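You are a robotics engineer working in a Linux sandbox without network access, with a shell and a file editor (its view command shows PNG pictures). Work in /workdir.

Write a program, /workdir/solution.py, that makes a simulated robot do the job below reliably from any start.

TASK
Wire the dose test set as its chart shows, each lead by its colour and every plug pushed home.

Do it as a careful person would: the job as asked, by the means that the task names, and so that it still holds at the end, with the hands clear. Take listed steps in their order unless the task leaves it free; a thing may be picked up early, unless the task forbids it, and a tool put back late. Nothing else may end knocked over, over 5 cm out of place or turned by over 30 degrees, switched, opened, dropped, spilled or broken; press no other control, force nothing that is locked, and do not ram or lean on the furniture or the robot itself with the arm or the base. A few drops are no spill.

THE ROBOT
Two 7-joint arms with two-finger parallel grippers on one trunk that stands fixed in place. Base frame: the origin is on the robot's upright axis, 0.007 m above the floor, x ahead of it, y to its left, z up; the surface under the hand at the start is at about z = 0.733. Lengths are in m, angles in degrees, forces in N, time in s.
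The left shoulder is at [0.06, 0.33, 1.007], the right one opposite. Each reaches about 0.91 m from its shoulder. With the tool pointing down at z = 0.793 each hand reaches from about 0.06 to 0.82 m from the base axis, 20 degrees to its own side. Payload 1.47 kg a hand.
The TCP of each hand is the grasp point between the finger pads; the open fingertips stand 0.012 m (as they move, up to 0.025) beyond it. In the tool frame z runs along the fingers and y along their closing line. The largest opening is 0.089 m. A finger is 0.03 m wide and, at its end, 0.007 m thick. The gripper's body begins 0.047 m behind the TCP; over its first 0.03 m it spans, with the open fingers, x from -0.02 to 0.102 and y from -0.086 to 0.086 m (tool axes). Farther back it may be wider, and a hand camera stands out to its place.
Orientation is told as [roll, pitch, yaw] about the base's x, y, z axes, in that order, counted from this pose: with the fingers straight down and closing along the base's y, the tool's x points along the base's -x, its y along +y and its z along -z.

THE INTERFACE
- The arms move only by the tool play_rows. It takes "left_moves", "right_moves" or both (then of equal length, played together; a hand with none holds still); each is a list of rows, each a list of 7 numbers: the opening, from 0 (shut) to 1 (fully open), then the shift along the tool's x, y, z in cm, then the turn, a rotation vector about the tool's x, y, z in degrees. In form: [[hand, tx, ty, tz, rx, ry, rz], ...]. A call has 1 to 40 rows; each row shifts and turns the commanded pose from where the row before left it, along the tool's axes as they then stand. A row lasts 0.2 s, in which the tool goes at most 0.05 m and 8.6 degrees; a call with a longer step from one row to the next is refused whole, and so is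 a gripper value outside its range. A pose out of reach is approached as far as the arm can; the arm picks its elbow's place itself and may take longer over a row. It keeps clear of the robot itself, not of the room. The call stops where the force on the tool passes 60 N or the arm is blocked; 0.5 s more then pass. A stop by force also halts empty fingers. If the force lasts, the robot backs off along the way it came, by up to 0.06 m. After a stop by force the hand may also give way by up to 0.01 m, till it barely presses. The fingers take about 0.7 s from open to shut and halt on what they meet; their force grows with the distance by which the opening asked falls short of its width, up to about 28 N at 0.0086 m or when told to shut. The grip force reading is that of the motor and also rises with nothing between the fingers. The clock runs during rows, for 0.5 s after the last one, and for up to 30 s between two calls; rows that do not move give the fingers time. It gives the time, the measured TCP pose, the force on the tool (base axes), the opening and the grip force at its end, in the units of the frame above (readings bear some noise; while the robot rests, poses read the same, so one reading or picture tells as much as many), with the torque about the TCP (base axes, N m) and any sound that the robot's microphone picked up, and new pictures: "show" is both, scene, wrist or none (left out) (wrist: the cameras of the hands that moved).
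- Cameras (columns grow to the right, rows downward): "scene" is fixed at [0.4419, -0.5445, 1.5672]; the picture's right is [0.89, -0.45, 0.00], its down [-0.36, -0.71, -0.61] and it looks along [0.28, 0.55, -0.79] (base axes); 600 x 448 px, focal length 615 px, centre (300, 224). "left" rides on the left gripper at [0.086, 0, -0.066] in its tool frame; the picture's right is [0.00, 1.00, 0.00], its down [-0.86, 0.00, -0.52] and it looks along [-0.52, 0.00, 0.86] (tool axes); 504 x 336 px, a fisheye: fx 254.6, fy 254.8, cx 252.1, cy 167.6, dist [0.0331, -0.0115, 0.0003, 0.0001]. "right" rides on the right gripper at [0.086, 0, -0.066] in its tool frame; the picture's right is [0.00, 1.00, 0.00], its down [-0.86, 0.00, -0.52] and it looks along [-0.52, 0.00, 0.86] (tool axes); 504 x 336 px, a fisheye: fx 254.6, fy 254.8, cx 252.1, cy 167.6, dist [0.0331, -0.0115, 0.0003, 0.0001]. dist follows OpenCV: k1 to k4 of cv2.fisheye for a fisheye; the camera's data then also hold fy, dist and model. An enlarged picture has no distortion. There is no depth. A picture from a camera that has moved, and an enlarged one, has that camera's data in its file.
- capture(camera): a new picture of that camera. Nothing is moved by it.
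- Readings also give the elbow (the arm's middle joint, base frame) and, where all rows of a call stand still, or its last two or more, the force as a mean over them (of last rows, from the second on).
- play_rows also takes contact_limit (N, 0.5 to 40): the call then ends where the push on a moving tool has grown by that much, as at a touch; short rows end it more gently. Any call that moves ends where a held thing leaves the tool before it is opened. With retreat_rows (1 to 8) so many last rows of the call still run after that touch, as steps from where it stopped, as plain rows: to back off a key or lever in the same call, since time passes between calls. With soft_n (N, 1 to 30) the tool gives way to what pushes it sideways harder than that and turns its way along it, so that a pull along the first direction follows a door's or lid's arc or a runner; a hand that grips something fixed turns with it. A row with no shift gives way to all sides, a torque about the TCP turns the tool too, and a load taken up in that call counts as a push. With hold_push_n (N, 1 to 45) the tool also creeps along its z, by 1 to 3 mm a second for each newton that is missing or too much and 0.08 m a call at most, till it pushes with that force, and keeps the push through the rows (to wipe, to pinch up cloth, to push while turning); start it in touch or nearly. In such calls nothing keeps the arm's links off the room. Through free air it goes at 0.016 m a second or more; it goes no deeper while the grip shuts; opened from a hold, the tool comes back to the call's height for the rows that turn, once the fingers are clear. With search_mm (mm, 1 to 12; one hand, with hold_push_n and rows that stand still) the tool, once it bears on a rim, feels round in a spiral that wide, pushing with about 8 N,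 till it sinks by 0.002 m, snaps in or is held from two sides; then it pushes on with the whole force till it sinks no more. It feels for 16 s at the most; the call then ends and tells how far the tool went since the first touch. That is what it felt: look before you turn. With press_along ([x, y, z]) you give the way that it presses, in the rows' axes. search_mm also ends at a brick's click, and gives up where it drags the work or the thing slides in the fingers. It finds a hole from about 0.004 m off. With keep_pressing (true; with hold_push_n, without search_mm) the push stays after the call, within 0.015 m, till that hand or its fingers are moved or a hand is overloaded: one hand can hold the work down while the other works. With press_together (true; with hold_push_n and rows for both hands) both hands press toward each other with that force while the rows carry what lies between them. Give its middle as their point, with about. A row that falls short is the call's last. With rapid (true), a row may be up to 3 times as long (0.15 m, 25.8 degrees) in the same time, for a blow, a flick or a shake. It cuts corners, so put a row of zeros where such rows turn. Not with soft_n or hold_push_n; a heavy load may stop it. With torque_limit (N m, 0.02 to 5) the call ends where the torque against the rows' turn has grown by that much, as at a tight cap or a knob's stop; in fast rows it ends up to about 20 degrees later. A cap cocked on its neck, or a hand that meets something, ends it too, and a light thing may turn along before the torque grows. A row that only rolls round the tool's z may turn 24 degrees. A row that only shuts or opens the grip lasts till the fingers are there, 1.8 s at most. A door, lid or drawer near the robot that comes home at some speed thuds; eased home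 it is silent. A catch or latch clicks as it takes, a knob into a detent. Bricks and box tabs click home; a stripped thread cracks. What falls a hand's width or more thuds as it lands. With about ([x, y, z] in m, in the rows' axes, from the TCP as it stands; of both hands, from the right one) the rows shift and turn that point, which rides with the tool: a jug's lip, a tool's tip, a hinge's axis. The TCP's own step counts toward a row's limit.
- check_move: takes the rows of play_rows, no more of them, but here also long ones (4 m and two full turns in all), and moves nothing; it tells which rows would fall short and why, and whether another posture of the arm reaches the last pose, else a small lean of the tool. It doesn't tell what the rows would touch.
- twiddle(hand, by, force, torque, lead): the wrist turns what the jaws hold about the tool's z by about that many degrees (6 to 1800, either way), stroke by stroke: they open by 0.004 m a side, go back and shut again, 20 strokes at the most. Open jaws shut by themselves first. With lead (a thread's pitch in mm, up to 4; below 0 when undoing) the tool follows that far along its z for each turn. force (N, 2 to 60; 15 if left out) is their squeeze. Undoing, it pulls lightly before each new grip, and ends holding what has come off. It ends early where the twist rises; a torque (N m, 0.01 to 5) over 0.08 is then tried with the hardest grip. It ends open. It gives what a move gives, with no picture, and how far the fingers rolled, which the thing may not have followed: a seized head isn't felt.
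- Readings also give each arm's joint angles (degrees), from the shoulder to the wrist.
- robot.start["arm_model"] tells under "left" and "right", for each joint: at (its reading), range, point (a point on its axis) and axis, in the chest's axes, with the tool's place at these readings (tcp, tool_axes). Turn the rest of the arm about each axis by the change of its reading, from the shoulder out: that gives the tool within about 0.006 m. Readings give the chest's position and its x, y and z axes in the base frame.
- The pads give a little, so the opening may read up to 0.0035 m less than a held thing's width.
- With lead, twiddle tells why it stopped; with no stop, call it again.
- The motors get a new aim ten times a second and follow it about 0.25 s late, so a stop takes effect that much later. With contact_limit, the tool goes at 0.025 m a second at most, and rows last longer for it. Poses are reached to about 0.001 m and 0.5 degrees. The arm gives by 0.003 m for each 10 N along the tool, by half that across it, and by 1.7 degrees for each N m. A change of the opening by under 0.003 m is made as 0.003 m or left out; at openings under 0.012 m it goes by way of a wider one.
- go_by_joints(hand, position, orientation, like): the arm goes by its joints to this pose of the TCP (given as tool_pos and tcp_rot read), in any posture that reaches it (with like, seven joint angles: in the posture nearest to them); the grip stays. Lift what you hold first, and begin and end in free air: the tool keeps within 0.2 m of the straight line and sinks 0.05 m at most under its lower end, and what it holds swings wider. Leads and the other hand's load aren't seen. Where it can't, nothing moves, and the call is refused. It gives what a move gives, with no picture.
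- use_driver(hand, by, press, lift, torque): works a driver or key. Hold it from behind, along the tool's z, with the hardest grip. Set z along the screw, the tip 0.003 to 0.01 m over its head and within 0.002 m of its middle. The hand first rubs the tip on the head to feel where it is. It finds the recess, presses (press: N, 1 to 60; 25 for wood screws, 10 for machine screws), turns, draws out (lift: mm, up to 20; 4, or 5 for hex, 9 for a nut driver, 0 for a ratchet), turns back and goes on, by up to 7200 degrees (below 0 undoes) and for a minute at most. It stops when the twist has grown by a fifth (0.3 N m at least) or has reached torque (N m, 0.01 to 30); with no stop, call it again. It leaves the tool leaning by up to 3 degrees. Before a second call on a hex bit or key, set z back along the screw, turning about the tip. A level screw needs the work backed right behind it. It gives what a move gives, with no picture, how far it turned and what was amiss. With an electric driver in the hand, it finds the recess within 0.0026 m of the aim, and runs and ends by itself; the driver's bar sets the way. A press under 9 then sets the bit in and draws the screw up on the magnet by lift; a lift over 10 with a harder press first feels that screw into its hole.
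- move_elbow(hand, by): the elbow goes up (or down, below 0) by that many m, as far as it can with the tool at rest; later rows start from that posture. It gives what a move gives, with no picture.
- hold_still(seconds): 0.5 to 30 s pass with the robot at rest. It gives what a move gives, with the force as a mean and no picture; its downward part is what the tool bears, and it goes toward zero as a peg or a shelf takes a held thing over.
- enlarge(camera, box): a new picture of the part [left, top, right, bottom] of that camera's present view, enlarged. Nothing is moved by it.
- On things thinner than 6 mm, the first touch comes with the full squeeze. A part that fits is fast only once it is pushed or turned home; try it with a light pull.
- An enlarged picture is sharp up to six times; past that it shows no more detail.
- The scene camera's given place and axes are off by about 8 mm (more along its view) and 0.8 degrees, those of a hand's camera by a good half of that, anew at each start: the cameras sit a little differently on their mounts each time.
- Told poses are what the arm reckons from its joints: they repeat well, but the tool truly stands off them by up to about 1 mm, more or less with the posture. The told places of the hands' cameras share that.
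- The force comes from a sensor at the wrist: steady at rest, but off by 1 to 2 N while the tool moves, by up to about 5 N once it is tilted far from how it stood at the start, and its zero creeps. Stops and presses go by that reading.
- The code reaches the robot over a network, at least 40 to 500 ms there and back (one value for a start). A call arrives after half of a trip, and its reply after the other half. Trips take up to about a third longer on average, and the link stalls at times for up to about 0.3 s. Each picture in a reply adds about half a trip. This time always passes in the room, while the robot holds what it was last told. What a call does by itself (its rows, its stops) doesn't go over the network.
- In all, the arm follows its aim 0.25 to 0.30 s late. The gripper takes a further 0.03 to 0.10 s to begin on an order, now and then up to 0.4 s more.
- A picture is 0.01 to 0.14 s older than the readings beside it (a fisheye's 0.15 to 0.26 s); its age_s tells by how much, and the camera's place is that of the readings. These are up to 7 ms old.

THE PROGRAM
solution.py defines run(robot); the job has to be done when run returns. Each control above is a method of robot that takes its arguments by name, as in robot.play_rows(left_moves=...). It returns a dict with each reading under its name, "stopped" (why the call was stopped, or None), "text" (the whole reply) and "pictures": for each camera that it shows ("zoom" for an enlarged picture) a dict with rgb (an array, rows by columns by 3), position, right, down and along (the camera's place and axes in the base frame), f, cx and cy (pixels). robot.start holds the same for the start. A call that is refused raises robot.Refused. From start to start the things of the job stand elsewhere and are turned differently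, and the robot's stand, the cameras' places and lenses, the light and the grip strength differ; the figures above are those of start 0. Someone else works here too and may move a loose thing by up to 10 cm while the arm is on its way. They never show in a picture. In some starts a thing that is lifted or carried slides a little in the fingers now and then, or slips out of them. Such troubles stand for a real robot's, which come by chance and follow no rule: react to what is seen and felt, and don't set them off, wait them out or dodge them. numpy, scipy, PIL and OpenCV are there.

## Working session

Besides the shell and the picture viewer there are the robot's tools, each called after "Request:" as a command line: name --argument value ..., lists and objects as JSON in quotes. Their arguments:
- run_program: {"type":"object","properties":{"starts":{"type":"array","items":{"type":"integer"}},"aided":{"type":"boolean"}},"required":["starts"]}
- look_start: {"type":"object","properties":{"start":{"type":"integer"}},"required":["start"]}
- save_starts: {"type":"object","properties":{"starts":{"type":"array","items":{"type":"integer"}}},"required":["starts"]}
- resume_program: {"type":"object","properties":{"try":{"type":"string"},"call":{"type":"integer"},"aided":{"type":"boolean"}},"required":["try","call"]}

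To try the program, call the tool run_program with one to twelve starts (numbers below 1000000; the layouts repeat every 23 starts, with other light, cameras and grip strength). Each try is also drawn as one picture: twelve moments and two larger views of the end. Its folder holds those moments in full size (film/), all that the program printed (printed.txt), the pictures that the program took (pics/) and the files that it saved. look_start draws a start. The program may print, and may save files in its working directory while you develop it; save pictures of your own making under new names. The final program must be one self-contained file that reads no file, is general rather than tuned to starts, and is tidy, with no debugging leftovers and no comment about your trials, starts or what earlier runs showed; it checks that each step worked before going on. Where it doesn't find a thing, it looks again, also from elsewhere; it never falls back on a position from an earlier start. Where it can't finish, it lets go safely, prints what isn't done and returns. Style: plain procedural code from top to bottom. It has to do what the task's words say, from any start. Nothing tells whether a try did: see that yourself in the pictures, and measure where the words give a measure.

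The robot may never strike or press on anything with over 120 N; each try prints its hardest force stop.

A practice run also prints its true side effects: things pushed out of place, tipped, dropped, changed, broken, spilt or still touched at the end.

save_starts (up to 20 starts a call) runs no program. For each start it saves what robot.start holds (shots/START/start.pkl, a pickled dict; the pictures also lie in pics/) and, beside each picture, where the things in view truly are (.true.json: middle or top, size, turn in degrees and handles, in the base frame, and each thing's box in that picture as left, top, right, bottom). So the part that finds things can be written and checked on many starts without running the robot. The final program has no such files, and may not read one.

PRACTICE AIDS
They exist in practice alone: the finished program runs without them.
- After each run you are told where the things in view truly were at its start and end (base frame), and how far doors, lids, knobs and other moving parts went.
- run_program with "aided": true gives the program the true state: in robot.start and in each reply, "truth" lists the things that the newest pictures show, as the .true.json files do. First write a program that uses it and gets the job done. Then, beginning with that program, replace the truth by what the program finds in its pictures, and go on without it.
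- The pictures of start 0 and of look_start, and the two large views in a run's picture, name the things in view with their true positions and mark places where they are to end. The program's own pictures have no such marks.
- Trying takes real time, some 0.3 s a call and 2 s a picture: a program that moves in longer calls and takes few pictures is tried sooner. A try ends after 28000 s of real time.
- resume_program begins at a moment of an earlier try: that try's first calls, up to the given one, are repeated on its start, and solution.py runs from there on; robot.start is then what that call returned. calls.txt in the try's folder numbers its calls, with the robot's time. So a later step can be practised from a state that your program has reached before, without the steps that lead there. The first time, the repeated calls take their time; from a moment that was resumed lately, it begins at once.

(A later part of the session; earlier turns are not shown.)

```bash
cd /workdir && cat src/20_find.py src/30_cal.py src/40_map.py
```

```text
# ---------------------------------------------------------------- finding the set

def set_pattern():
    """Points on and around the set with the colour that each should roughly show."""
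    row = np.arange(-0.265, 0.27, 0.02)
    depth = np.arange(MAT_NEAR + 0.015, -0.01, 0.03)
    parts = [(lattice([MAT_NEAR + 0.014, -0.12, -0.012], row, [0]), MAT_COLOUR),
             (lattice(depth, [0.016 - MAT_HALF, MAT_HALF - 0.016], [0]), MAT_COLOUR),
             (lattice(depth, [-0.016 - MAT_HALF, MAT_HALF + 0.016], [0]), TABLE_COLOUR),
             (lattice([MAT_NEAR - 0.012], row, [0]), TABLE_COLOUR)]
    for middle, half, front, top in BOXES:
        across = middle + np.linspace(0.008 - half, half - 0.008, round(half / 0.008))
        parts.append((lattice([0], across, [0.018, 0.045]), front))
        parts.append((lattice([0.015, 0.06], across, [BOX_HEIGHT]), top))
    points = np.concatenate([grid.reshape(-1, 3) for grid, _ in parts])
    colours = np.concatenate([np.tile(colour, (grid.size // 3, 1)) for grid, colour in parts])
    return points, colours


def shades(rgb):
    """Brightness and two colour contrasts, as logarithms: light only adds to them."""
    red, green, blue = np.moveaxis(np.log(np.asarray(rgb, np.float32) + 12), -1, 0)
    return np.stack([(red + green + blue) / 3, red - green, green - blue], -1)


def search_set(views, mat_height, scale):
    """The pose at which the set's pattern agrees best with the views, or None."""
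    points, colours = set_pattern()
    points, wanted = scale * points, shades(colours)
    heights, level = np.unique(points[:, 2], return_inverse=True)
    step, corner = 0.004, np.array([0.0, -0.9])
    space = lattice(step * np.arange(300), step * np.arange(450), heights) + [*corner, mat_height]
    layers = []
    for view in views:
        pixels = project(view, space.reshape(300, -1, 3))
        seen = shades(sample(cv2.GaussianBlur(view["rgb"], (0, 0), 1.5), pixels))
        layers.append((seen.reshape(space.shape), in_picture(view, pixels).reshape(space.shape[:3])))

    def agreement(places, yaw):
        spots = places[:, None] + apply(pose(yaw=yaw), points)[:, :2]
        row, column = np.moveaxis(np.rint((spots - corner) / step).astype(int), -1, 0)
        total = 0
        for seen, inside in layers:
            weight = inside[row, column, level][..., None].astype(np.float32)
            count = weight.sum(1, keepdims=True) + 1e-3
            a, b = [(c - (c * weight).sum(1, keepdims=True) / count) * weight
                    for c in (seen[row, column, level], wanted)]
            norm = np.sqrt((a * a).sum((1, 2)) * (b * b).sum((1, 2))) + 1e-3
            total = total + (a * b).sum((1, 2)) / norm * np.sqrt(weight.mean((1, 2)))
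        return total / len(layers)

    middle, turn, score = np.array([0.66, 0.0]), 0.0, 0.0
    for stride, counts, turn_step in ((0.016, (14, 24, 6), 5.0), (0.004, (5, 5, 5), 1.0)):
        xs, ys, turns = [np.arange(-n, n + 1) for n in counts]
        places = middle + stride * lattice(xs, ys).reshape(-1, 2)
        turns = turn + turn_step * turns
        scores = np.array([agreement(places, yaw) for yaw in turns])
        i, j = np.unravel_index(scores.argmax(), scores.shape)
        middle, turn, score = places[j], turns[i], scores[i, j]
    return pose([*middle, mat_height], turn) if score > 0.45 else None


def locate_set(job):
    """Find the set roughly, if need be looking again from other places."""
    for spot in ([0.42, 0.18, 1.08], [0.34, 0.3, 1.12], [0.5, 0.15, 1.14]):
        paths = {hand: [tool_pose(np.multiply(spot, [1, side, 1]))] for hand, side in HANDS.items()}
        move_hands(job, paths, show="both")
        found = search_set([as_view(picture) for picture in job["now"]["pictures"].values()], ROUGH_MAT_Z, 1.0)
        if found is not None:
            job["set"] = found
            return True
    return False


# ---------------------------------------------------------------- sockets and calibration

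def socket_point(job, name, height=SOCKET_HEIGHT):
    return np.array([0.0, SOCKETS[name][1], height]) * job["scale"]


def front_patch(view, frame, middle, half_width, half_height, pitch):
    """Brightness on the plane of the box fronts: rows go along z, columns along y."""
    rows, columns = [np.arange(-round(h / pitch), round(h / pitch) + 1) for h in (half_height, half_width)]
    points = middle + pitch * lattice(rows, columns, [0])[:, :, 0, ::-1]
    pixels = project(view, apply(frame, points))
    return np.log(sample(view["rgb"], pixels).mean(2) + 10), in_picture(view, pixels).all()


def patch_point(middle, shape, place, pitch):
    row, column = (np.asarray(place) - (np.array(shape) - 1) / 2) * pitch
    return middle + [0, column, row]


def hole_contrasts(patch, colour, pitch):
    """How much darker a hole of this kind is, at each place, than its rim and than the panel."""
    up, across = np.abs(np.moveaxis(pitch * lattice(np.arange(-24, 25), np.arange(-36, 37)), -1, 0))
    size = HOLE[colour]
    outside = np.hypot(up, across) - size[0] if len(size) == 1 else np.maximum(across - size[0], up - size[1])

    hole, rim, panel = [cv2.filter2D(patch, -1, band(outside, *span, pitch))
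                        for span in ((-0.0016, 0), (0, 0.0008), (0.0013, 0.0025))]
    return rim - hole, panel - hole


def find_socket(job, view, name, reach):
    """Where a socket shows on the box fronts (set frame), near its expected place, or None."""
    frame, pitch, middle = job["set"], 0.00025, socket_point(job, name)
    if not in_picture(view, project(view, apply(frame, middle)), 25):
        return None
    patch, _ = front_patch(view, frame, middle, reach + 0.01, reach + 0.01, pitch)
    rim, panel = [c[40:-40, 40:-40] for c in hole_contrasts(patch, SOCKETS[name][0], pitch / job["scale"])]
    rim = np.where(ndimage.maximum_filter(panel, 5) > 0.06, rim, 0)
    place = peak(rim)
    if place is None or rim.max() < 0.2:
        return None
    return patch_point(middle, rim.shape, place, pitch)


def align_to_electrometer(job, view):
    """Shift the rough set frame onto the electrometer's row of four sockets."""
    pitch, middle = 0.0003, np.array([0, 0, SOCKET_HEIGHT])
    patch, _ = front_patch(view, job["set"], middle, 0.11, 0.05, pitch)
    holes = [(np.sqrt(np.clip(np.minimum(*hole_contrasts(patch, colour, pitch)), 0, 0.5)), along / pitch)
             for name, (colour, along) in SOCKETS.items() if name.startswith("electrometer")]
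    best = (0.0, None, None)
    for scale in np.arange(0.8, 1.2, 0.008):
        for slope in np.arange(-0.08, 0.081, 0.008):
            each = [np.roll(hole, (-round(along * slope), -round(along * scale)), (0, 1))[:, 220:-220]
                    for hole, along in holes]
            row = (np.mean(each, 0) + np.min(each, 0)) / 2
            if row.max() > best[0]:
                place = np.unravel_index(row.argmax(), row.shape)
                best = (row.max(), scale, patch_point(middle, row.shape, place, pitch))
    score, scale, found = best
    if score < 0.3:
        return None
    return job["set"] @ pose(found - scale * middle), scale


def find_fingertip(view, side):
    """The pixel of the middle of an open finger's dark end, or None."""
    pitch = 0.0002
    back, out = np.moveaxis(pitch * lattice(np.arange(-30, 31), np.arange(-40, 41)), -1, 0)
    outside = np.max([-back, 0.9 * (out - 0.003 - 0.55 * back), 0.9 * (-out - 0.003 - 0.45 * back)], 0)
    points = lattice(0.021 + pitch * np.arange(-90, 91), side * (0.05 + pitch * np.arange(-100, 101)), [0.105])
    pixels = project(dict(view, camera=np.eye(4)), points[:, :, 0, [1, 0, 2]])
    patch = np.log(np.minimum(sample(view["rgb"], pixels).max(2), 90) + 10)
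    contrast = cv2.filter2D(patch, -1, band(outside, 0, 0.001, pitch) - band(outside, -0.001, 0, pitch))
    place = peak(contrast)
    if place is None or contrast.max() < 0.35:
        return None
    return sample(pixels, place[None, None, ::-1])[0, 0]


def fit_set_and_cameras(job, sockets, tips):
    """Fit the set's pose and scale and the cameras' offsets on their mounts; gives the error in pixels."""
    rough = job["set"]
    spread = np.array(([0.005] * 3 + [0.5] * 3) * 2 + [0.03] * 3 + [5.0, 0.05])

    def unpack(x):
        x = x * spread
        skew = {"left": pose(x[:3], *x[3:6]), "right": pose(x[6:9], *x[9:12])}
        return skew, rough @ pose(x[12:15], x[15]), 1 + x[16]

    def misses(x):
        skew, frame, scale = unpack(x)
        on_set = [project(dict(view, camera=view["told"] @ skew[view["hand"]]), apply(frame, scale * point)) - pixel
                  for view, point, pixel in sockets]
        on_hand = [project(dict(view, camera=job["mount"][view["hand"]] @ skew[view["hand"]]), point) - pixel
                   for view, point, pixel in tips]
        return np.concatenate(on_set + on_hand)

    fit = least_squares(lambda x: np.r_[misses(x), 0.4 * x], np.zeros(17), loss="soft_l1")
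    job["skew"], job["set"], job["scale"] = unpack(fit.x)
    return np.median(np.abs(misses(fit.x)))


def face_boxes(job, hand, target, distance, lean, yaw=0.0):
    """Point a hand's camera at a place on the box fronts."""
    stance = tool_pose([0, 0, 0], yaw, lean)
    return travel(job, hand, shifted(stance, target - apply(stance @ job["mount"][hand], [0, 0, distance])))


def calibrate(job):
    """See the sockets and the fingertips from several sides, and keep the look of the labels."""
    views, sockets, tips = [], [], []
    for hand, side in HANDS.items():
        for along, distance, lean, yaw in ((0, 0.25, 30, 0), (0.03, 0.19, 20, -15),
                                           (0.185, 0.2, 35, 0), (0.17, 0.2, 15, 40)):
            target = np.array([0, side * along, 0.048])
            face_boxes(job, hand, target, distance, lean, side * yaw)
            fingers = apply(tool_in_set(job, hand), [[0, -0.068, 0], [0, 0.068, 0]])
            view = look(job, hand, [target + [0, 0.1, -0.03], target + [0, -0.1, -0.03], *fingers])
            if along == 0:
                aligned = align_to_electrometer(job, view)
                if aligned is None:
                    return False
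                job["set"], job["scale"] = aligned
            near = [name for name in SOCKETS if abs(SOCKETS[name][1] - target[1]) < 0.09]
            for name in near:
                found = find_socket(job, view, name, 0.009)
                if found is not None:
                    nominal = socket_point(job, name) / job["scale"]
                    sockets.append((view, nominal, project(view, apply(job["set"], found))))
            ends = [(np.multiply(FINGERTIP, [1, way, 1]), find_fingertip(view, way)) for way in (1, -1)]
            tips += [(view, point, pixel) for point, pixel in ends if pixel is not None]
            views.append((view, near))
            job["mount"][hand][:3, 3] = np.mean([v["mount"][:3, 3] for v, _ in views if v["hand"] == hand], 0)
            if len(sockets) < 3:
                return False
            error = fit_set_and_cameras(job, sockets, tips)
    job["labels"] = {}
    for view, near in views:
        view = dict(view, camera=view["told"] @ job["skew"][view["hand"]])
        for name in near:
            found = find_socket(job, view, name, 0.003)
            offset = 0 if found is None else found - socket_point(job, name)
            middle = socket_point(job, name, LABEL_HEIGHT) + offset
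            label, whole = front_patch(view, job["set"], middle, 0.02, 0.008, 0.0005)
            if whole:
                job["labels"].setdefault(name, label)
    dbg("calibrated", len(sockets), len(tips), len(job["labels"]), error, job["set"][:3, 3] * 1000, angles(job["set"])[0], job["scale"], job=job)
    return len(sockets) >= 16 and len(job["labels"]) == len(SOCKETS) and error < 1


def find_label(job, view, name, reach):
    """Where the label over a socket shows on the box fronts (set frame), or None."""
    def strokes(patch):
        return cv2.GaussianBlur(patch, (0, 0), 1.2) - cv2.GaussianBlur(patch, (0, 0), 6, sigmaY=1.2)

    pitch, middle = 0.0005, socket_point(job, name, LABEL_HEIGHT)
    if not front_patch(view, job["set"], middle, 0.02, 0.008, 0.004)[1]:
        return None
    patch, _ = front_patch(view, job["set"], middle, 0.02 + reach, 0.008 + reach, pitch)
    match = cv2.matchTemplate(strokes(patch), strokes(job["labels"][name]), cv2.TM_CCOEFF_NORMED)
    place = peak(match)
    if place is None or match.max() < 0.6:
        return None
    return patch_point(middle, match.shape, place, pitch)


def track_set(job, views, reach=0.014):
    """Follow a small shift of the set by the labels over its sockets; False if they aren't found."""
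    frame = job["set"]
    labels = [(view, name, find_label(job, view, name, reach)) for view in views for name in SOCKETS]
    sightings = [(view, socket_point(job, name, LABEL_HEIGHT), project(view, apply(frame, found)))
                 for view, name, found in labels if found is not None]
    if len(sightings) < 3 * len(views):
        dbg("NOTRACK", len(sightings))
        return False

    def moved(x):
        return frame @ pose([0.005 * x[0], 0.005 * x[1], 0], x[2])

    def misses(x):
        return np.array([project(view, apply(moved(x), point)) - pixel for view, point, pixel in sightings])

    fit = least_squares(lambda x: misses(x).ravel(), np.zeros(3), loss="soft_l1", f_scale=3)
    error = np.median(np.linalg.norm(misses(fit.x), axis=1))
    points = np.array([point for _, point, _ in sightings])
    dbg("track", len(sightings), fit.x * [5, 5, 1], error)
    if error > 5:
        return False
    if np.abs(apply(moved(fit.x), points) - apply(frame, points)).max() > 0.007 / len(views):
        job["set"] = moved(fit.x)
    return True


def follow_set(job, views):
    """Make sure of the set's pose, searching for it anew if it has been moved; False if it is lost."""
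    if track_set(job, views):
        return True
    wide = [as_view(job["robot"].capture(camera=view["hand"])["pictures"][view["hand"]]) for view in views]
    wide = [dict(whole, camera=whole["told"] @ job["skew"][view["hand"]]) for whole, view in zip(wide, views)]
    found = search_set(wide, job["set"][2, 3], job["scale"])
    dbg("SEARCHED", found is not None and (found[:3, 3] * 1000, angles(found)[0]), views=wide, job=job)
    if found is not None:
        job["set"] = found
        track_set(job, views, 0.03)
    return False


# ---------------------------------------------------------------- the leads on the mat

def bare_ground(seen, region):
    """The colour of the bare ground in a region, carried on smoothly under what lies on it."""
    if region.sum() < 100:
        return seen
    usual = np.median(seen[region], 0)
    ratio = np.log(seen / usual)
    bare = (region & (np.abs(ratio.mean(-1) + 0.25) < 0.45) & (np.ptp(ratio, axis=-1) < 0.1)).astype(np.float32)
    spread = cv2.GaussianBlur((seen - usual) * bare[..., None], (0, 0), 12)
    return usual + spread / (cv2.GaussianBlur(bare, (0, 0), 12)[..., None] + 0.02)


def update_map(job, view, middle, half_width):
    """Enter a square into the map: how much each place, seen from above, looks like each lead."""
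    spans = [np.flatnonzero(np.abs(axis - at) <= half_width) for axis, at in zip(MAP_AXES, middle)]
    points = lattice(MAP_AXES[0][spans[0]], MAP_AXES[1][spans[1]], [LYING_HEIGHT])[:, :, 0]
    pixels = project(view, apply(job["set"], points))
    seen, shown = sample(cv2.GaussianBlur(view["rgb"], (0, 0), 0.6), pixels) + 10, in_picture(view, pixels)
    eye = (inverse(job["set"]) @ view["camera"])[:3, 3]
    below = (eye + (points - eye) * eye[2] / (eye[2] - LYING_HEIGHT)) / job["scale"]
    off_mat = np.maximum(MAT_NEAR - below[..., 0], np.abs(below[..., 1]) - MAT_HALF)
    before_boxes = shown & (below[..., 0] < -0.002)
    mat = bare_ground(seen, before_boxes & (off_mat < -0.003))
    table = bare_ground(seen, before_boxes & (off_mat > 0.003) & (off_mat < 0.03))
    contrast = (seen - np.where(off_mat[..., None] < -0.003, mat, table)) / mat
    tints = contrast @ np.array([TINT[colour] for colour in COLOURS], np.float32).T
    full = 0.8 * cv2.GaussianBlur(tints * before_boxes[..., None], (0, 0), 2.5).max((0, 1))
    shares = np.clip((tints / np.maximum(full, 1) - 0.2) / 0.5, 0, 1)
    shares[..., -1] *= 1 - shares[..., :-1].max(-1)
    for along, half, *_ in BOXES:
        front = shown & ~before_boxes & (np.abs(below[..., 1] - along) < half + 0.004)
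        if front.any():
            shares[front] *= np.percentile(shares[front], 60, axis=0) < 0.2
    level = (eye + (points - eye) * (eye[2] - SOCKET_HEIGHT) / (eye[2] - LYING_HEIGHT)) / job["scale"]
    for name in job["entered"]:
        shares[(level[..., 0] > -0.04) & (np.abs(level[..., 1] - SOCKETS[name][1]) < 0.013)] = 0
    part = np.ix_(*spans)
    job["map"][part] = np.where(shown[..., None], shares, job["map"][part])


def on_map(layer, points):
    return sample(layer, (points[..., 1::-1] - [MAP_AXES[1][0], MAP_AXES[0][0]]) / MAP_PITCH)


def map_point(row, column):
    return np.array([MAP_AXES[0][row], MAP_AXES[1][column], LYING_HEIGHT])


def outside_plug(half_width, points):
    """How far points lie outside a plug's outline, seen from above and without its pin."""
    along, across = points[..., 0], np.abs(points[..., 1])
    body = np.maximum(np.abs(along) - HALF_LENGTH, across - half_width)
    radius = np.interp(-along - HALF_LENGTH, [0, SLEEVE_LENGTH, 0.01], [0.0037, 0.0026, CORD_RADIUS])
    return np.minimum(body, np.maximum(along, across - radius))


def outline_rater(job, colour, half_width):
    """A function that rates plug poses (set frame) by how their outline agrees with the map."""
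    points = lattice(np.arange(-0.032, 0.02, 0.001), np.arange(-0.013, 0.0135, 0.001), [0]).reshape(-1, 3)
    if colour == "white":
        points = points[(points[:, 0] < HALF_LENGTH) | (np.abs(points[:, 1]) > 0.72 * half_width)]
    outside = outside_plug(half_width, points)
    weights = band(outside, -0.005, 0, 0.001) - band(outside, 0, 0.004, 0.001)
    points, weights = job["scale"] * points[weights != 0], weights[weights != 0]
    layer = job["map"][..., COLOURS.index(colour)].copy()
    return lambda poses: on_map(layer, apply_each(poses, points)) @ weights


def fit_lying_plug(job, colour, spot):
    """The pose (set frame) of the plug that the map shows near a spot, flat or on its side, and its rating."""
    fits = []
    for half_width in {HALF_WIDTH[colour], HALF_HEIGHT[colour]}:
        rate = outline_rater(job, colour, half_width)
        rough, _ = best_pose(rate, pose(spot), [0.002, 0.002, 0, 0, 0, 10], [4, 4, 0, 0, 0, 9])
        fits += [best_pose(rate, rough @ pose(yaw=turn), [0.0007, 0.0005, 0, 0, 0, 1.5], [7, 3, 0, 0, 0, 6])
                 for turn in (0, 180)]
    return max(fits, key=lambda fit: fit[1])


def find_plugs(job, colour, count):
    """The likeliest poses of up to so many loose plugs of a colour."""
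    core = cv2.GaussianBlur(job["map"][..., COLOURS.index(colour)], (0, 0), 0.006 / MAP_PITCH)
    tops = np.argwhere((core == ndimage.maximum_filter(core, 11)) & (core > 0.3))
    tops = sorted(tops, key=lambda top: -core[tuple(top)])[:8]
    fits = [fit_lying_plug(job, colour, map_point(*top)) for top in tops]
    dbg(colour, [round(float(f[1]), 2) for f in fits])
    plugs = []
    for plug, rating in sorted(fits, key=lambda fit: -fit[1]):
        taken = plugs + job["mistaken"][colour]
        if rating > 0.3 and all(np.linalg.norm((plug - other)[:3, 3]) > 0.011 for other in taken):
            plugs.append(plug)
    return plugs[:count]
```

```bash
cd /workdir && cat src/50_grasp.py src/55_held.py; cat dev/debug_tail.py; cat dev/summ.py
```

```text
# ---------------------------------------------------------------- choosing a grasp

def obstacle_heights(job):
    """A map of how high the leads stand: cords are thin, plugs and their pins are higher."""
    disc = cv2.getStructuringElement(cv2.MORPH_ELLIPSE, (10, 10))
    bulk = cv2.morphologyEx(job["map"], cv2.MORPH_OPEN, disc).max(-1)
    heights = 0.0045 * job["map"].max(-1) ** 2 + 0.009 * bulk ** 2
    for name, plug in job["loose"].items():
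        colour = SOCKETS[name][0]
        along, across, _ = np.moveaxis(apply(inverse(plug), lattice(*MAP_AXES, [0])[:, :, 0]), -1, 0)
        heights[(along > HALF_LENGTH) & (along < HALF_LENGTH + PIN[colour]) & (abs(across) < HOLE[colour][0])] = 0.009
    return heights


def hand_points(opening):
    outline = np.array(HAND_OUTLINE) + [0, opening / 2, 0]
    outline = np.r_[outline, (outline[1:] + outline[:-1]) / 2]
    camera = lattice([0.069, 0.103], [-0.017, 0.017], [-0.083, -0.049]).reshape(-1, 3)
    return np.concatenate([outline * [x, y, 1] for x in (1, -1) for y in (1, -1)] + [camera])


def hits_set(job, points):
    """Whether any point (set frame) comes near the boxes or a plug that is already in."""
    x, y, z = points.T / job["scale"]
    hit = (np.abs(y) < MAT_HALF) & (x > -0.003) & (z < BOX_HEIGHT + np.where(x > 0.012, 0.018, 0.004))
    for name in job["entered"]:
        hit |= (x > -0.05) & (np.abs(y - SOCKETS[name][1]) < 0.013) & (z < SOCKET_HEIGHT + 0.011)
    return hit.any()


def grip_pose(lean, roll, opening, height):
    """A hand with its fingers just behind a plug's face and their lowest corner at a height (plug frame)."""
    tool = pose(roll=roll) @ tool_pose([0, 0, 0], 0, lean)
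    outer = opening / 2 + FINGER_THICKNESS
    corners = apply(tool, lattice([-FINGER_HALF, FINGER_HALF], [-outer, outer], [FINGER_REACH]).reshape(-1, 3))
    rise = height - corners[:, 2].min()
    return shifted(tool, [HALF_LENGTH - 0.0055 - corners[:, 0].max(), -rise * np.tan(np.radians(roll)), rise])


def seat_pose(job, name):
    return pose(socket_point(job, name) - [HALF_LENGTH * job["scale"], 0, 0])


def possible_grasps(job, heights, thing, half_width, rolls, least_hold):
    """The ways in which a hand can get its fingers round a lying plug or cord, each with a cost."""
    grasps = []
    strip = lattice(np.arange(-0.023, 0.012, 0.001), np.arange(-0.025, 0.0255, 0.001), [0])[:, :, 0]
    around = on_map(heights, apply(thing, strip)) * (np.abs(strip[..., 1]) > half_width + 0.002)
    choices = lattice([2, 8, 14, 22, 30], np.union1d(rolls, np.negative(rolls)), [0.004, 0.002], [0, 0.004])
    for lean, roll, gap, clearance in choices.reshape(-1, 4):
        opening = 2 * (half_width + gap)
        grip = grip_pose(lean, roll, opening, clearance - thing[2, 3])
        edge = apply(grip, lattice(np.linspace(FINGER_HALF, -FINGER_HALF, 16), [0], [FINGER_REACH])[:, 0, 0])
        hold = np.clip(0.45 - edge[:, 2] / min(half_width, 0.0056), 0, 1).mean()
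        tool = thing @ grip
        if hold < least_hold or hits_set(job, apply(tool, hand_points(opening))):
            continue
        sole = thing[2, 3] + np.interp(strip[..., 0], edge[:, 0], edge[:, 2])
        sole = sole + strip[..., 1] * np.tan(np.radians(roll)) + 0.0007
        under = np.abs(strip[..., 1]) < opening / 2 + FINGER_THICKNESS + 0.0005
        crowding = np.sum(np.maximum(around - sole, 0) ** 2 * under) / 0.0005
        cost = crowding + 0.4 / hold + abs(lean - 8) / 100 + abs(roll) / 20 + 0.3 * (gap < 0.003) + 50 * clearance
        for hand in HANDS:
            needed = stretch(hand, job["set"] @ tool)
            if needed < 1:
                grasps.append({"cost": cost + 0.3 * needed + 8 * max(needed - 0.94, 0), "hand": hand,
                               "tool": tool, "grip": grip, "opening": opening})
                grasps[-1]["info"] = dbg_info(lean, roll, gap * 1000, clearance * 1000, hold, crowding, needed)
    return grasps


def cheapest(plans):
    return min(plans, key=lambda plan: plan["cost"], default={"cost": np.inf})


def plan_plug(job, name, plug):
    """The best firm grasp of a plug; "serves" tells whether that hand can also put it into the socket."""
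    colour = SOCKETS[name][0]
    rolls = (0, 4) if colour == "white" else (0, 4, 7)
    plans = possible_grasps(job, obstacle_heights(job), plug, HALF_WIDTH[colour] * job["scale"], rolls, 0.5)
    plans = [plan for plan in plans if plan["cost"] < BLOCKED]
    for plan in plans:
        hand, at_socket = plan["hand"], seat_pose(job, name) @ plan["grip"]
        needed = stretch(hand, job["set"] @ at_socket)
        turn = abs(heading(hand, plan["tool"]) - heading(hand, at_socket))
        plan["serves"] = needed < 1 and HANDS[hand] * SOCKETS[name][1] > -0.1
        plan["cost"] += (8 * max(needed - 0.94, 0) if plan["serves"] else 1.5) + turn / 400 + (turn > 200)
    return cheapest(plans)


def free_spot(job, near, room, depths, sides=(-0.24, 0.24)):
    """A place on the mat with bare room around it, not far from a point and within ranges of x and y."""
    spots = lattice(np.arange(*sorted(depths), 0.004), np.arange(*sorted(sides), 0.004), [0])[:, :, 0] * job["scale"]
    crowding = on_map(cv2.GaussianBlur(obstacle_heights(job), (0, 0), room / MAP_PITCH), spots)
    cost = 100 * crowding + np.linalg.norm((spots - near)[..., :2], axis=-1)
    return spots[np.unravel_index(cost.argmin(), cost.shape)]


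# ---------------------------------------------------------------- taking and laying down

def look_over(job, places):
    """Look over the mat with hands at places along the row, and renew the map; False if the set is lost."""
    for hand in places:
        set_opening(job, hand, FULL_OPENING, wait=False)
    for back in (0.174, 0.174, 0.21, 0.15):
        move_hands(job, {hand: [job["set"] @ tool_pose([-back, along, SURVEY_HEIGHT])]
                         for hand, along in places.items()})
        views = [look(job, hand, lattice([-0.3, 0.07], [along - 0.2, along + 0.2], [0]))
                 for hand, along in places.items()]
        dbg("survey" if len(places) > 1 else "side", views=views, job=job)
        if follow_set(job, views):
            for view, along in zip(views, places.values()):
                update_map(job, view, [-0.16, 1.2 * along], 0.185)
            return True
    return False


def look_closely(job, hand, thing):
    """Renew the map around a lying thing from right above it."""
    yaw = HANDS[hand] * np.clip(HANDS[hand] * heading(hand, thing @ TOOL_DOWN), -15, 280)
    stances = [pose([*thing[:2, 3], 0], way) @ tool_pose([0.025 - 0.0015 * lean, 0, HOVER_HEIGHT], 0, lean)
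               for way in (yaw, 0) for lean in (0, 10, 20, 30)]
    travel(job, hand, min(stances, key=lambda stance: max(stretch(hand, job["set"] @ stance), 0.97)))
    view = look(job, hand, apply(thing, lattice([-0.06, 0.06], [-0.06, 0.06], [0])))
    dbg("close", view=view, thing=thing, job=job)
    update_map(job, view, thing[:2, 3], 0.06)


def rise_clear(job, hand):
    """Take an empty hand up out of the cords' reach. If one holds it, slacken it and shake it off."""
    for turn in (25, -25, 50, -50):
        start = aim_in_set(job, hand)
        if feel(job, hand, shifted(start, [0, 0, max(CLEAR_HEIGHT - start[2, 3], 0)])):
            return
        caught = aim_in_set(job, hand)
        dbg("HOOKED", caught[:3, 3] * 1000, hand_force(job, hand))
        slack = np.clip([-0.07 - caught[0, 3], -0.3 * caught[1, 3], 0.12 - caught[2, 3]], -0.04, [0.04, 0.04, 0])
        feel(job, hand, shifted(caught, slack))
        set_opening(job, hand, FULL_OPENING if turn > 0 else 0.02)
        feel(job, hand, aim_in_set(job, hand) @ pose(yaw=-HANDS[hand] * turn))


def let_go(job, hand):
    """Open the fingers a little and draw them out the way they came."""
    if job["grip"][hand] == 0:
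        set_opening(job, hand, hand_opening(job, hand) + 0.009)
    start = aim_in_set(job, hand)
    feel(job, hand, shifted(start, -0.025 * start[:3, 2]))
    rise_clear(job, hand)


def lower_fingers(job, plan):
    """Lower the open fingers round a lying thing; False if they don't get down."""
    hand, tool, tip = plan["hand"], plan["tool"], [0, 0, FINGER_REACH]
    up = np.cross(tool[:3, 1], np.cross([0, 0, 1], tool[:3, 1]))
    above = shifted(tool, 0.018 * up)
    set_opening(job, hand, plan["opening"], wait=False)
    if travel(job, hand, shifted(above, [0, 0, HOVER_HEIGHT - 0.015 - above[2, 3]])) and feel(job, hand, above):
        settle(job, hand, tip, apply(above, tip))
        feel(job, hand, aim_in_set(job, hand, -0.0185 * up), step=0.003)
    early = (tool_in_set(job, hand) - tool)[2, 3]
    dbg("down", early * 1000, hand_force(job, hand)[2], bool(job["now"]["stopped"]))
    return early < 0.003 or apply(tool_in_set(job, hand), tip)[2] < 0.006


def take(job, plan, colour, plug):
    """Grip a lying plug and note how it should sit in the hand; False if it isn't between the fingers."""
    hand = plan["hand"]
    if not lower_fingers(job, plan):
        return False
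    set_opening(job, hand, 0)
    held = inverse(tool_in_set(job, hand)) @ plug
    job["held"] = pose(held[:3, 3] * [1, 0, 1], 0, np.degrees(np.arctan2(-held[2, 0], held[0, 0])))
    dbg("closed", hand_opening(job, hand) * 1000, hand_force(job, hand)[2])
    return holds(job, hand, colour)


def holds(job, hand, colour):
    return -0.0022 < hand_opening(job, hand) - 2 * HALF_WIDTH[colour] * job["scale"] < 0.0018


def carry(job, hand, goal):
    """Lift the held plug over the other leads and bring it above a goal; False if it is lost or caught."""
    start = aim_in_set(job, hand) @ job["held"]
    path = [shifted(start, [0, 0, max(0.03 - start[2, 3], 0)])]
    path += [shifted(end, [min(-0.09 - end[0, 3], 0), 0, CARRY_HEIGHT - end[2, 3]]) for end in (start, goal)]
    arrived = move(job, hand, *[plug @ inverse(job["held"]) for plug in path], contact_limit=8)
    dbg("carried", arrived, job["now"]["stopped"], hand_opening(job, hand), hand_force(job, hand))
    return arrived


def lay_down(job, hand, spot):
    """Put the plug on the mat if it is still held, at the spot if it gets there."""
    if hand_opening(job, hand) > CORD_RADIUS:
        carry(job, hand, spot)
        plug = tool_in_set(job, hand) @ job["held"]
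        feel(job, hand, aim_in_set(job, hand, [0, 0, LYING_HEIGHT + 0.001 - plug[2, 3]]))


def tip_over(job, hand, side):
    """Push a flat plug that stands on its narrow side between the fingers over, by its top."""
    set_opening(job, hand, 0.02)
    feel(job, hand, aim_in_set(job, hand, [0, 0, 0.012]))
    set_opening(job, hand, 0.04)
    feel(job, hand, aim_in_set(job, hand, [0, 0, 0.002]) @ pose([0, 0.03 * side, 0]), step=0.003)


def cord_grasps(job, heights, colour, near):
    """Ways to pinch a lead's cord, the cheaper the nearer they are to a point."""
    layer, plans = job["map"][..., COLOURS.index(colour)], []
    cord = np.array([map_point(*place) for place in np.argwhere((layer > 0.7) & (heights < 0.006))]).reshape(-1, 3)
    cord = cord[np.linalg.norm(cord - near, axis=1) > 0.03]
    for point in cord[np.argsort(np.linalg.norm(cord - near, axis=1))[40:500:30]]:
        piece = cord[np.linalg.norm(cord - point, axis=1) < 0.012]
        way = np.linalg.svd(piece - piece.mean(0), full_matrices=False)[2][0]
        middle = pose([*piece.mean(0)[:2], 2 * CORD_RADIUS], np.degrees(np.arctan2(way[1], way[0])))
        plans += [dict(plan, cost=plan["cost"] + 20 * np.linalg.norm(point - near), toward=point)
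                  for plan in grasps_around(job, heights, middle, 2 * CORD_RADIUS, 4, 0.6)]
    return plans


def grasps_around(job, heights, middle, half_width, most_roll, least_hold):
    """Grasps with the fingers' middle at a pose, the hand facing either way."""
    things = [middle @ pose(yaw=turn) @ pose([0.0055, 0, 0]) for turn in (0, 180)]
    return [plan for thing in things
            for plan in possible_grasps(job, heights, thing, half_width, range(0, most_roll + 1, 4), least_hold)]


def draw_clear(job, colour, plug, by_cord):
    """Bring a plug that can't be gripped well where it lies to a free place, by whatever part can be had."""
    heights, middle = obstacle_heights(job), plug[:3, 3]
    plans = cord_grasps(job, heights, colour, middle)
    body, sleeve, long_pin = (0, HALF_WIDTH[colour], 8), (-0.032, 0.004, 28), (0.033, 0.004, 28)
    for along, half_width, most_roll in [body, sleeve] + [long_pin] * (PIN[colour] > 0.02):
        part = plug @ pose([along, 0, 0])
        plans += [dict(plan, cost=plan["cost"] + 2 * by_cord, toward=middle)
                  for plan in grasps_around(job, heights, part, half_width * job["scale"], most_roll, 0.35)]
    plan = cheapest(plans)
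    dbg("draw", colour, plan["cost"], plan.get("hand"), plan.get("info"), apply(inverse(plug), apply(plan.get("tool", plug), [0, 0, 0.02]))[:2] * 1000)
    if plan["cost"] == np.inf:
        return
    hand = plan["hand"]
    if lower_fingers(job, plan):
        set_opening(job, hand, 0)
        near = middle + np.clip(plan["toward"] - middle, -0.04, 0.04)
        spot = free_spot(job, near, 0.012, (-0.19, -0.077)) + [0, 0, LYING_HEIGHT + 0.002]
        turn = np.clip(np.clip(angles(plug)[0], -80, 80) - angles(plug)[0], -45, 45)
        goals = [pose(spot, share * turn) @ aim_in_set(job, hand, -middle) for share in (1, 0.5, 0)]
        goal = next((goal for goal in goals if stretch(hand, job["set"] @ goal) < 1
                     and not hits_set(job, apply(goal, hand_points(plan["opening"])))), goals[-1])
        path = [shifted(end, [0, 0, 0.012]) for end in (aim_in_set(job, hand), goal)]
        dbg("shift", (spot - middle)[:2] * 1000, hand_opening(job, hand) * 1000)
        if move(job, hand, *path, goal, contact_limit=7):
            job["mistaken"][colour].clear()
        if job["now"]["stopped"]: dbg("DRAWSTOP", job["now"]["stopped"][:60])  # dbg
    let_go(job, hand)


# ---------------------------------------------------------------- a plug seen from close by

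def plug_edges(job, colour, eye):
    """Points on the edges of a plug's body that show from the eye (plug frame), each with a
    direction across its edge, which points outward on the outline, and whether it is on the outline."""
    length, width, height = HALF_LENGTH - SKIN, HALF_WIDTH[colour] - SKIN, HALF_HEIGHT[colour] - SKIN
    if colour == "white":
        bevel = 0.0007
        rings = [(length, bevel), (length - bevel, 0), (bevel - length, 0), (-length, bevel)]
    else:
        bevel = 0.586 * width
        rings = [(length, 0), (0.0023 - length, 0), (-length, 0.001)]
    section = np.array([(0, y * (width - a), z * (height - b)) for y in (1, -1) for z in (1, -1)
                        for a, b in ((0, bevel), (bevel, 0))])
    corners = np.concatenate([section * [1, 1 - inset / width, 1 - inset / height] + [x, 0, 0] for x, inset in rings])
    hull = ConvexHull(job["scale"] * corners)
    normals, facing = hull.equations[:, :3], hull.equations @ np.r_[eye, 1] > 0
    edges = []
    for face in np.flatnonzero(facing):
        for opposite, other in enumerate(hull.neighbors[face]):
            if normals[face] @ normals[other] < 0.95 and (face < other or not facing[other]):
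                a, b = hull.points[np.delete(hull.simplices[face], opposite)]
                across = np.cross(b - a, a - eye)
                across *= np.sign(across @ a) / np.linalg.norm(across)
                count = round(np.linalg.norm(np.cross(b - a, eye)) / np.linalg.norm(eye) / 0.0015)
                edges += [(a + (b - a) * (i + 0.5) / count, across, not facing[other]) for i in range(count)]
    return [np.array(part) for part in zip(*edges)]


def edge_rater(job, view, colour, guess, blur):
    """A function that rates plug poses (set frame) by how their edges meet those of the view."""
    camera = inverse(job["set"]) @ view["camera"]
    eye = (inverse(guess) @ camera)[:3, 3]
    points, across, outline = plug_edges(job, colour, eye)
    image = np.sqrt(cv2.GaussianBlur(np.float32(view["rgb"]), (0, 0), 0.6 * blur * view["f"] / np.linalg.norm(eye)))
    tint = np.array(TINT[colour]) / np.linalg.norm(TINT[colour])

    def rate(poses):
        inner, outer = [sample(image, project(dict(view, camera=camera), apply_each(poses, points + way * across)))
                        for way in (-blur, blur)]
        step = inner - outer
        return (np.tanh(np.linalg.norm(step, axis=-1)) + outline * np.tanh(step @ tint)).mean(1)

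    return rate


def fit_held_plug(job, view, colour, expected):
    """The pose (set frame) of the plug between the fingers, in which it may have slid or tipped."""
    def doubt(poses):
        moved = np.linalg.norm((poses - expected)[:, :3, 3], axis=1)
        tipped = np.linalg.norm((poses - expected)[:, :3, 0], axis=1)
        return 0.06 * (np.tanh(moved / 0.004) + np.tanh(tipped / 0.08))

    fits = []
    for roll in (0,) if colour == "white" else range(0, 45, 9):
        plug = expected
        for blur, steps, counts in ((0.0007, [0.001, 0, 0.0007, 0, 3, 0], [9, 0, 9, 0, 7, 0]),
                                    (0.0003, [0.0005, 0.0002, 0.0003, 0, 1, 0], [4, 2, 4, 0, 3, 0]),
                                    (0.0002, [0.0002, 0.0001, 0.0001, 0, 0.4, 0.5], [4, 1, 4, 0, 3, 1])):
            rate = edge_rater(job, view, colour, plug @ pose(roll=roll), blur)
            plug, rating = best_pose(lambda poses: rate(poses @ pose(roll=roll)) - doubt(poses), plug, steps, counts)
        fits.append((plug, rating))
    return max(fits, key=lambda fit: fit[1])


def plug_gap(job, hand, name):
    """Look at a socket: how far its plug stands off the panel, or None if no plug shows there."""
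    colour, socket = SOCKETS[name][0], socket_point(job, name)
    view = look(job, hand, socket + [[-0.055, 0, 0], [0, 0, 0.036]])
    label = find_label(job, view, name, 0.004)
    if label is not None:
        socket = socket + label - socket_point(job, name, LABEL_HEIGHT)
    face, body = pose(socket - [0.008, 0, 0]), pose([-HALF_LENGTH * job["scale"], 0, 0])
    for blur, steps, counts in ((0.0007, [0.001, 0.0007, 0, 0, 2, 2], [10, 2, 0, 0, 4, 4]),
                                (0.0003, [0.0002, 0.0002, 0, 0, 0.7, 0.7], [6, 3, 0, 0, 3, 3])):
        rate = edge_rater(job, view, colour, face @ body, blur)
        face, rating = best_pose(lambda faces: rate(faces @ body), face, steps, counts)
    dbg("gap", name, label is not None, (socket[0] - face[0, 3]) * 1000, angles(face)[:2], rating, view=view, name=name, job=job, plug=face @ body)
    return socket[0] - face[0, 3] if rating > EDGE_RATING else None


# ---- development wrapper
import pickle as _pickle, time as _time, traceback as _tb
_run = run
class _Spy:
    def __init__(self, robot):
        self._r = robot; self.start = robot.start; self.Refused = robot.Refused; self.log = [("start", {}, _slim(robot.start))]
    def __getattr__(self, name):
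        def call(**kw):
            r = getattr(self._r, name)(**kw)
            self.log.append((name, kw, _slim(r)))
            return r
        return call
def _slim(r):
    return {k: v for k, v in r.items() if k != "pictures"}
def run(robot):
    global SPY
    SPY = spy = _Spy(robot); t = _time.time(); c = _time.process_time()
    np.set_printoptions(precision=1, suppress=True, linewidth=200)
    try:
        _run(spy)
    except Exception:
        TXT.append(_tb.format_exc()); raise
    finally:
        _pickle.dump((spy.log, DBG), open("log.pkl", "wb"))
        open("debug.txt", "w").write("\n".join(TXT) + "\nreal %.0f cpu %.0f\n" % (_time.time() - t, _time.process_time() - c))
DBG, TXT = [], []
def dbg_info(*a):
    return " ".join("%.3g" % x for x in a)
def dbg(*a, **data):
    n = len(SPY.log) - 1
    TXT.append("[%d] " % n + " ".join(str(round(float(x), 3)) if isinstance(x, (float, np.floating)) else str(x) for x in a))
    if data:
        DBG.append((n, a[0], _pickle.loads(_pickle.dumps({k: ({q: w for q, w in v.items() if q not in ("robot", "lens", "now", "map")} if k == "job" else v) for k, v in data.items()}))))
def say(job, hand, what):
    P = tool_in_set(job, hand) @ job["held"]
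    dbg(what, (P - job["seat"])[:3, 3] * 1000, angles(P), hand_force(job, hand) @ job["set"][:3, :3], job["now"].get("heard"), (job["now"]["stopped"] or "")[28:70], held=job["held"])
import sys,re,glob
full='-v' in sys.argv
for d in sorted([a for a in sys.argv[1:] if a[0]!='-'],key=lambda a:(a[:8],int(re.findall(r'\d+',a)[1]))):
    gaps={}; out=[]; line=''; bad=False
    def flush():
        global line,bad
        if line: out.append('\n'+line if bad or full else ' '+short)
        line=''; bad=False
    for l in open(d+'/debug.txt'):
        l=l.rstrip(); m=re.match(r'\[(\d+)\] (\S+) ?(.*)',l)
        if not m:
            flush(); out.append((' ' if l.startswith('real') else '\n')+l); continue
        n,k,r=m.groups(); r=re.sub(r'\s+',' ',r).replace('[ ','[').replace(' ]',']').replace('electrometer ','').replace(' OUT','').replace('ion chamber','ion').replace('printer DATA','prn').replace('kV sensor','sens').replace('battery','bat')
        r=re.sub(r'(\d\.\d\d)\d+',r'\1',r); w=r.split()
        if k in('blue','red','yellow','white','survey','side','close','plans','SHORT'): continue
        if k=='track':
            v=[abs(float(x)) for x in re.search(r'\[(.*)\]',r).group(1).split()]
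            if max(v)>3.6: line+=' |TRACK '+r; bad=True
        elif k=='calibrated': flush(); line=short='cal(%s)'%' '.join(w[:4])
        elif k=='plug': flush(); line=f'[{n}] '+r; short=w[0]; bad=True; odd=False
        elif k=='down': line+=' |dn '+r[:-4]
        elif k=='closed': line+=' |cl '+r
        elif k=='brace':
            line+=' |br '+r
            if float(w[-1])>6: odd=True
        elif k=='held': line=re.sub(r' F\[[^]]*\]$','',line)+' F'+r
        elif k=='carried':
            if not r.startswith('True'): line+=' |CARRY '+r[:80]; odd=True
        elif k=='inhand':
            line+=' |ih '+r
            if 'None' in r or float(w[0])<0.75: odd=True
        elif k in('aligned','contact','search','push'):
            b=re.findall(r'\[(.*?)\]',r); p=b[0].split(); a=b[1].split()
            line+=' |'+(k[0] if k!='push' else w[0])+':'+p[0]+('*' if 'snap' in r else '')+('(%s)'%','.join(p[1:]) if k in('search','aligned') or w[0]=='1' else '')
            if 'snap' in r: short+='*'+(w[0] if k=='push' else k[0])
            if k=='search' or line.count('|a:')>1: odd=True
        elif k=='gap':
            gaps[w[0]]='%.1f'%float(w[2])
            if float(w[2])>2.0 or float(w[-1])<0.75 or w[1]=='False': line+=' |GAP '+r; bad=True
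        elif k=='seated': line+=' => '+r; bad=odd or 'False' in r or 'TRACK' in line
        else: line+=' |'+k.upper()+' '+r; odd=bad=True
    flush()
    print('==',d[5:],''.join(out),'gaps',*gaps.values())
```

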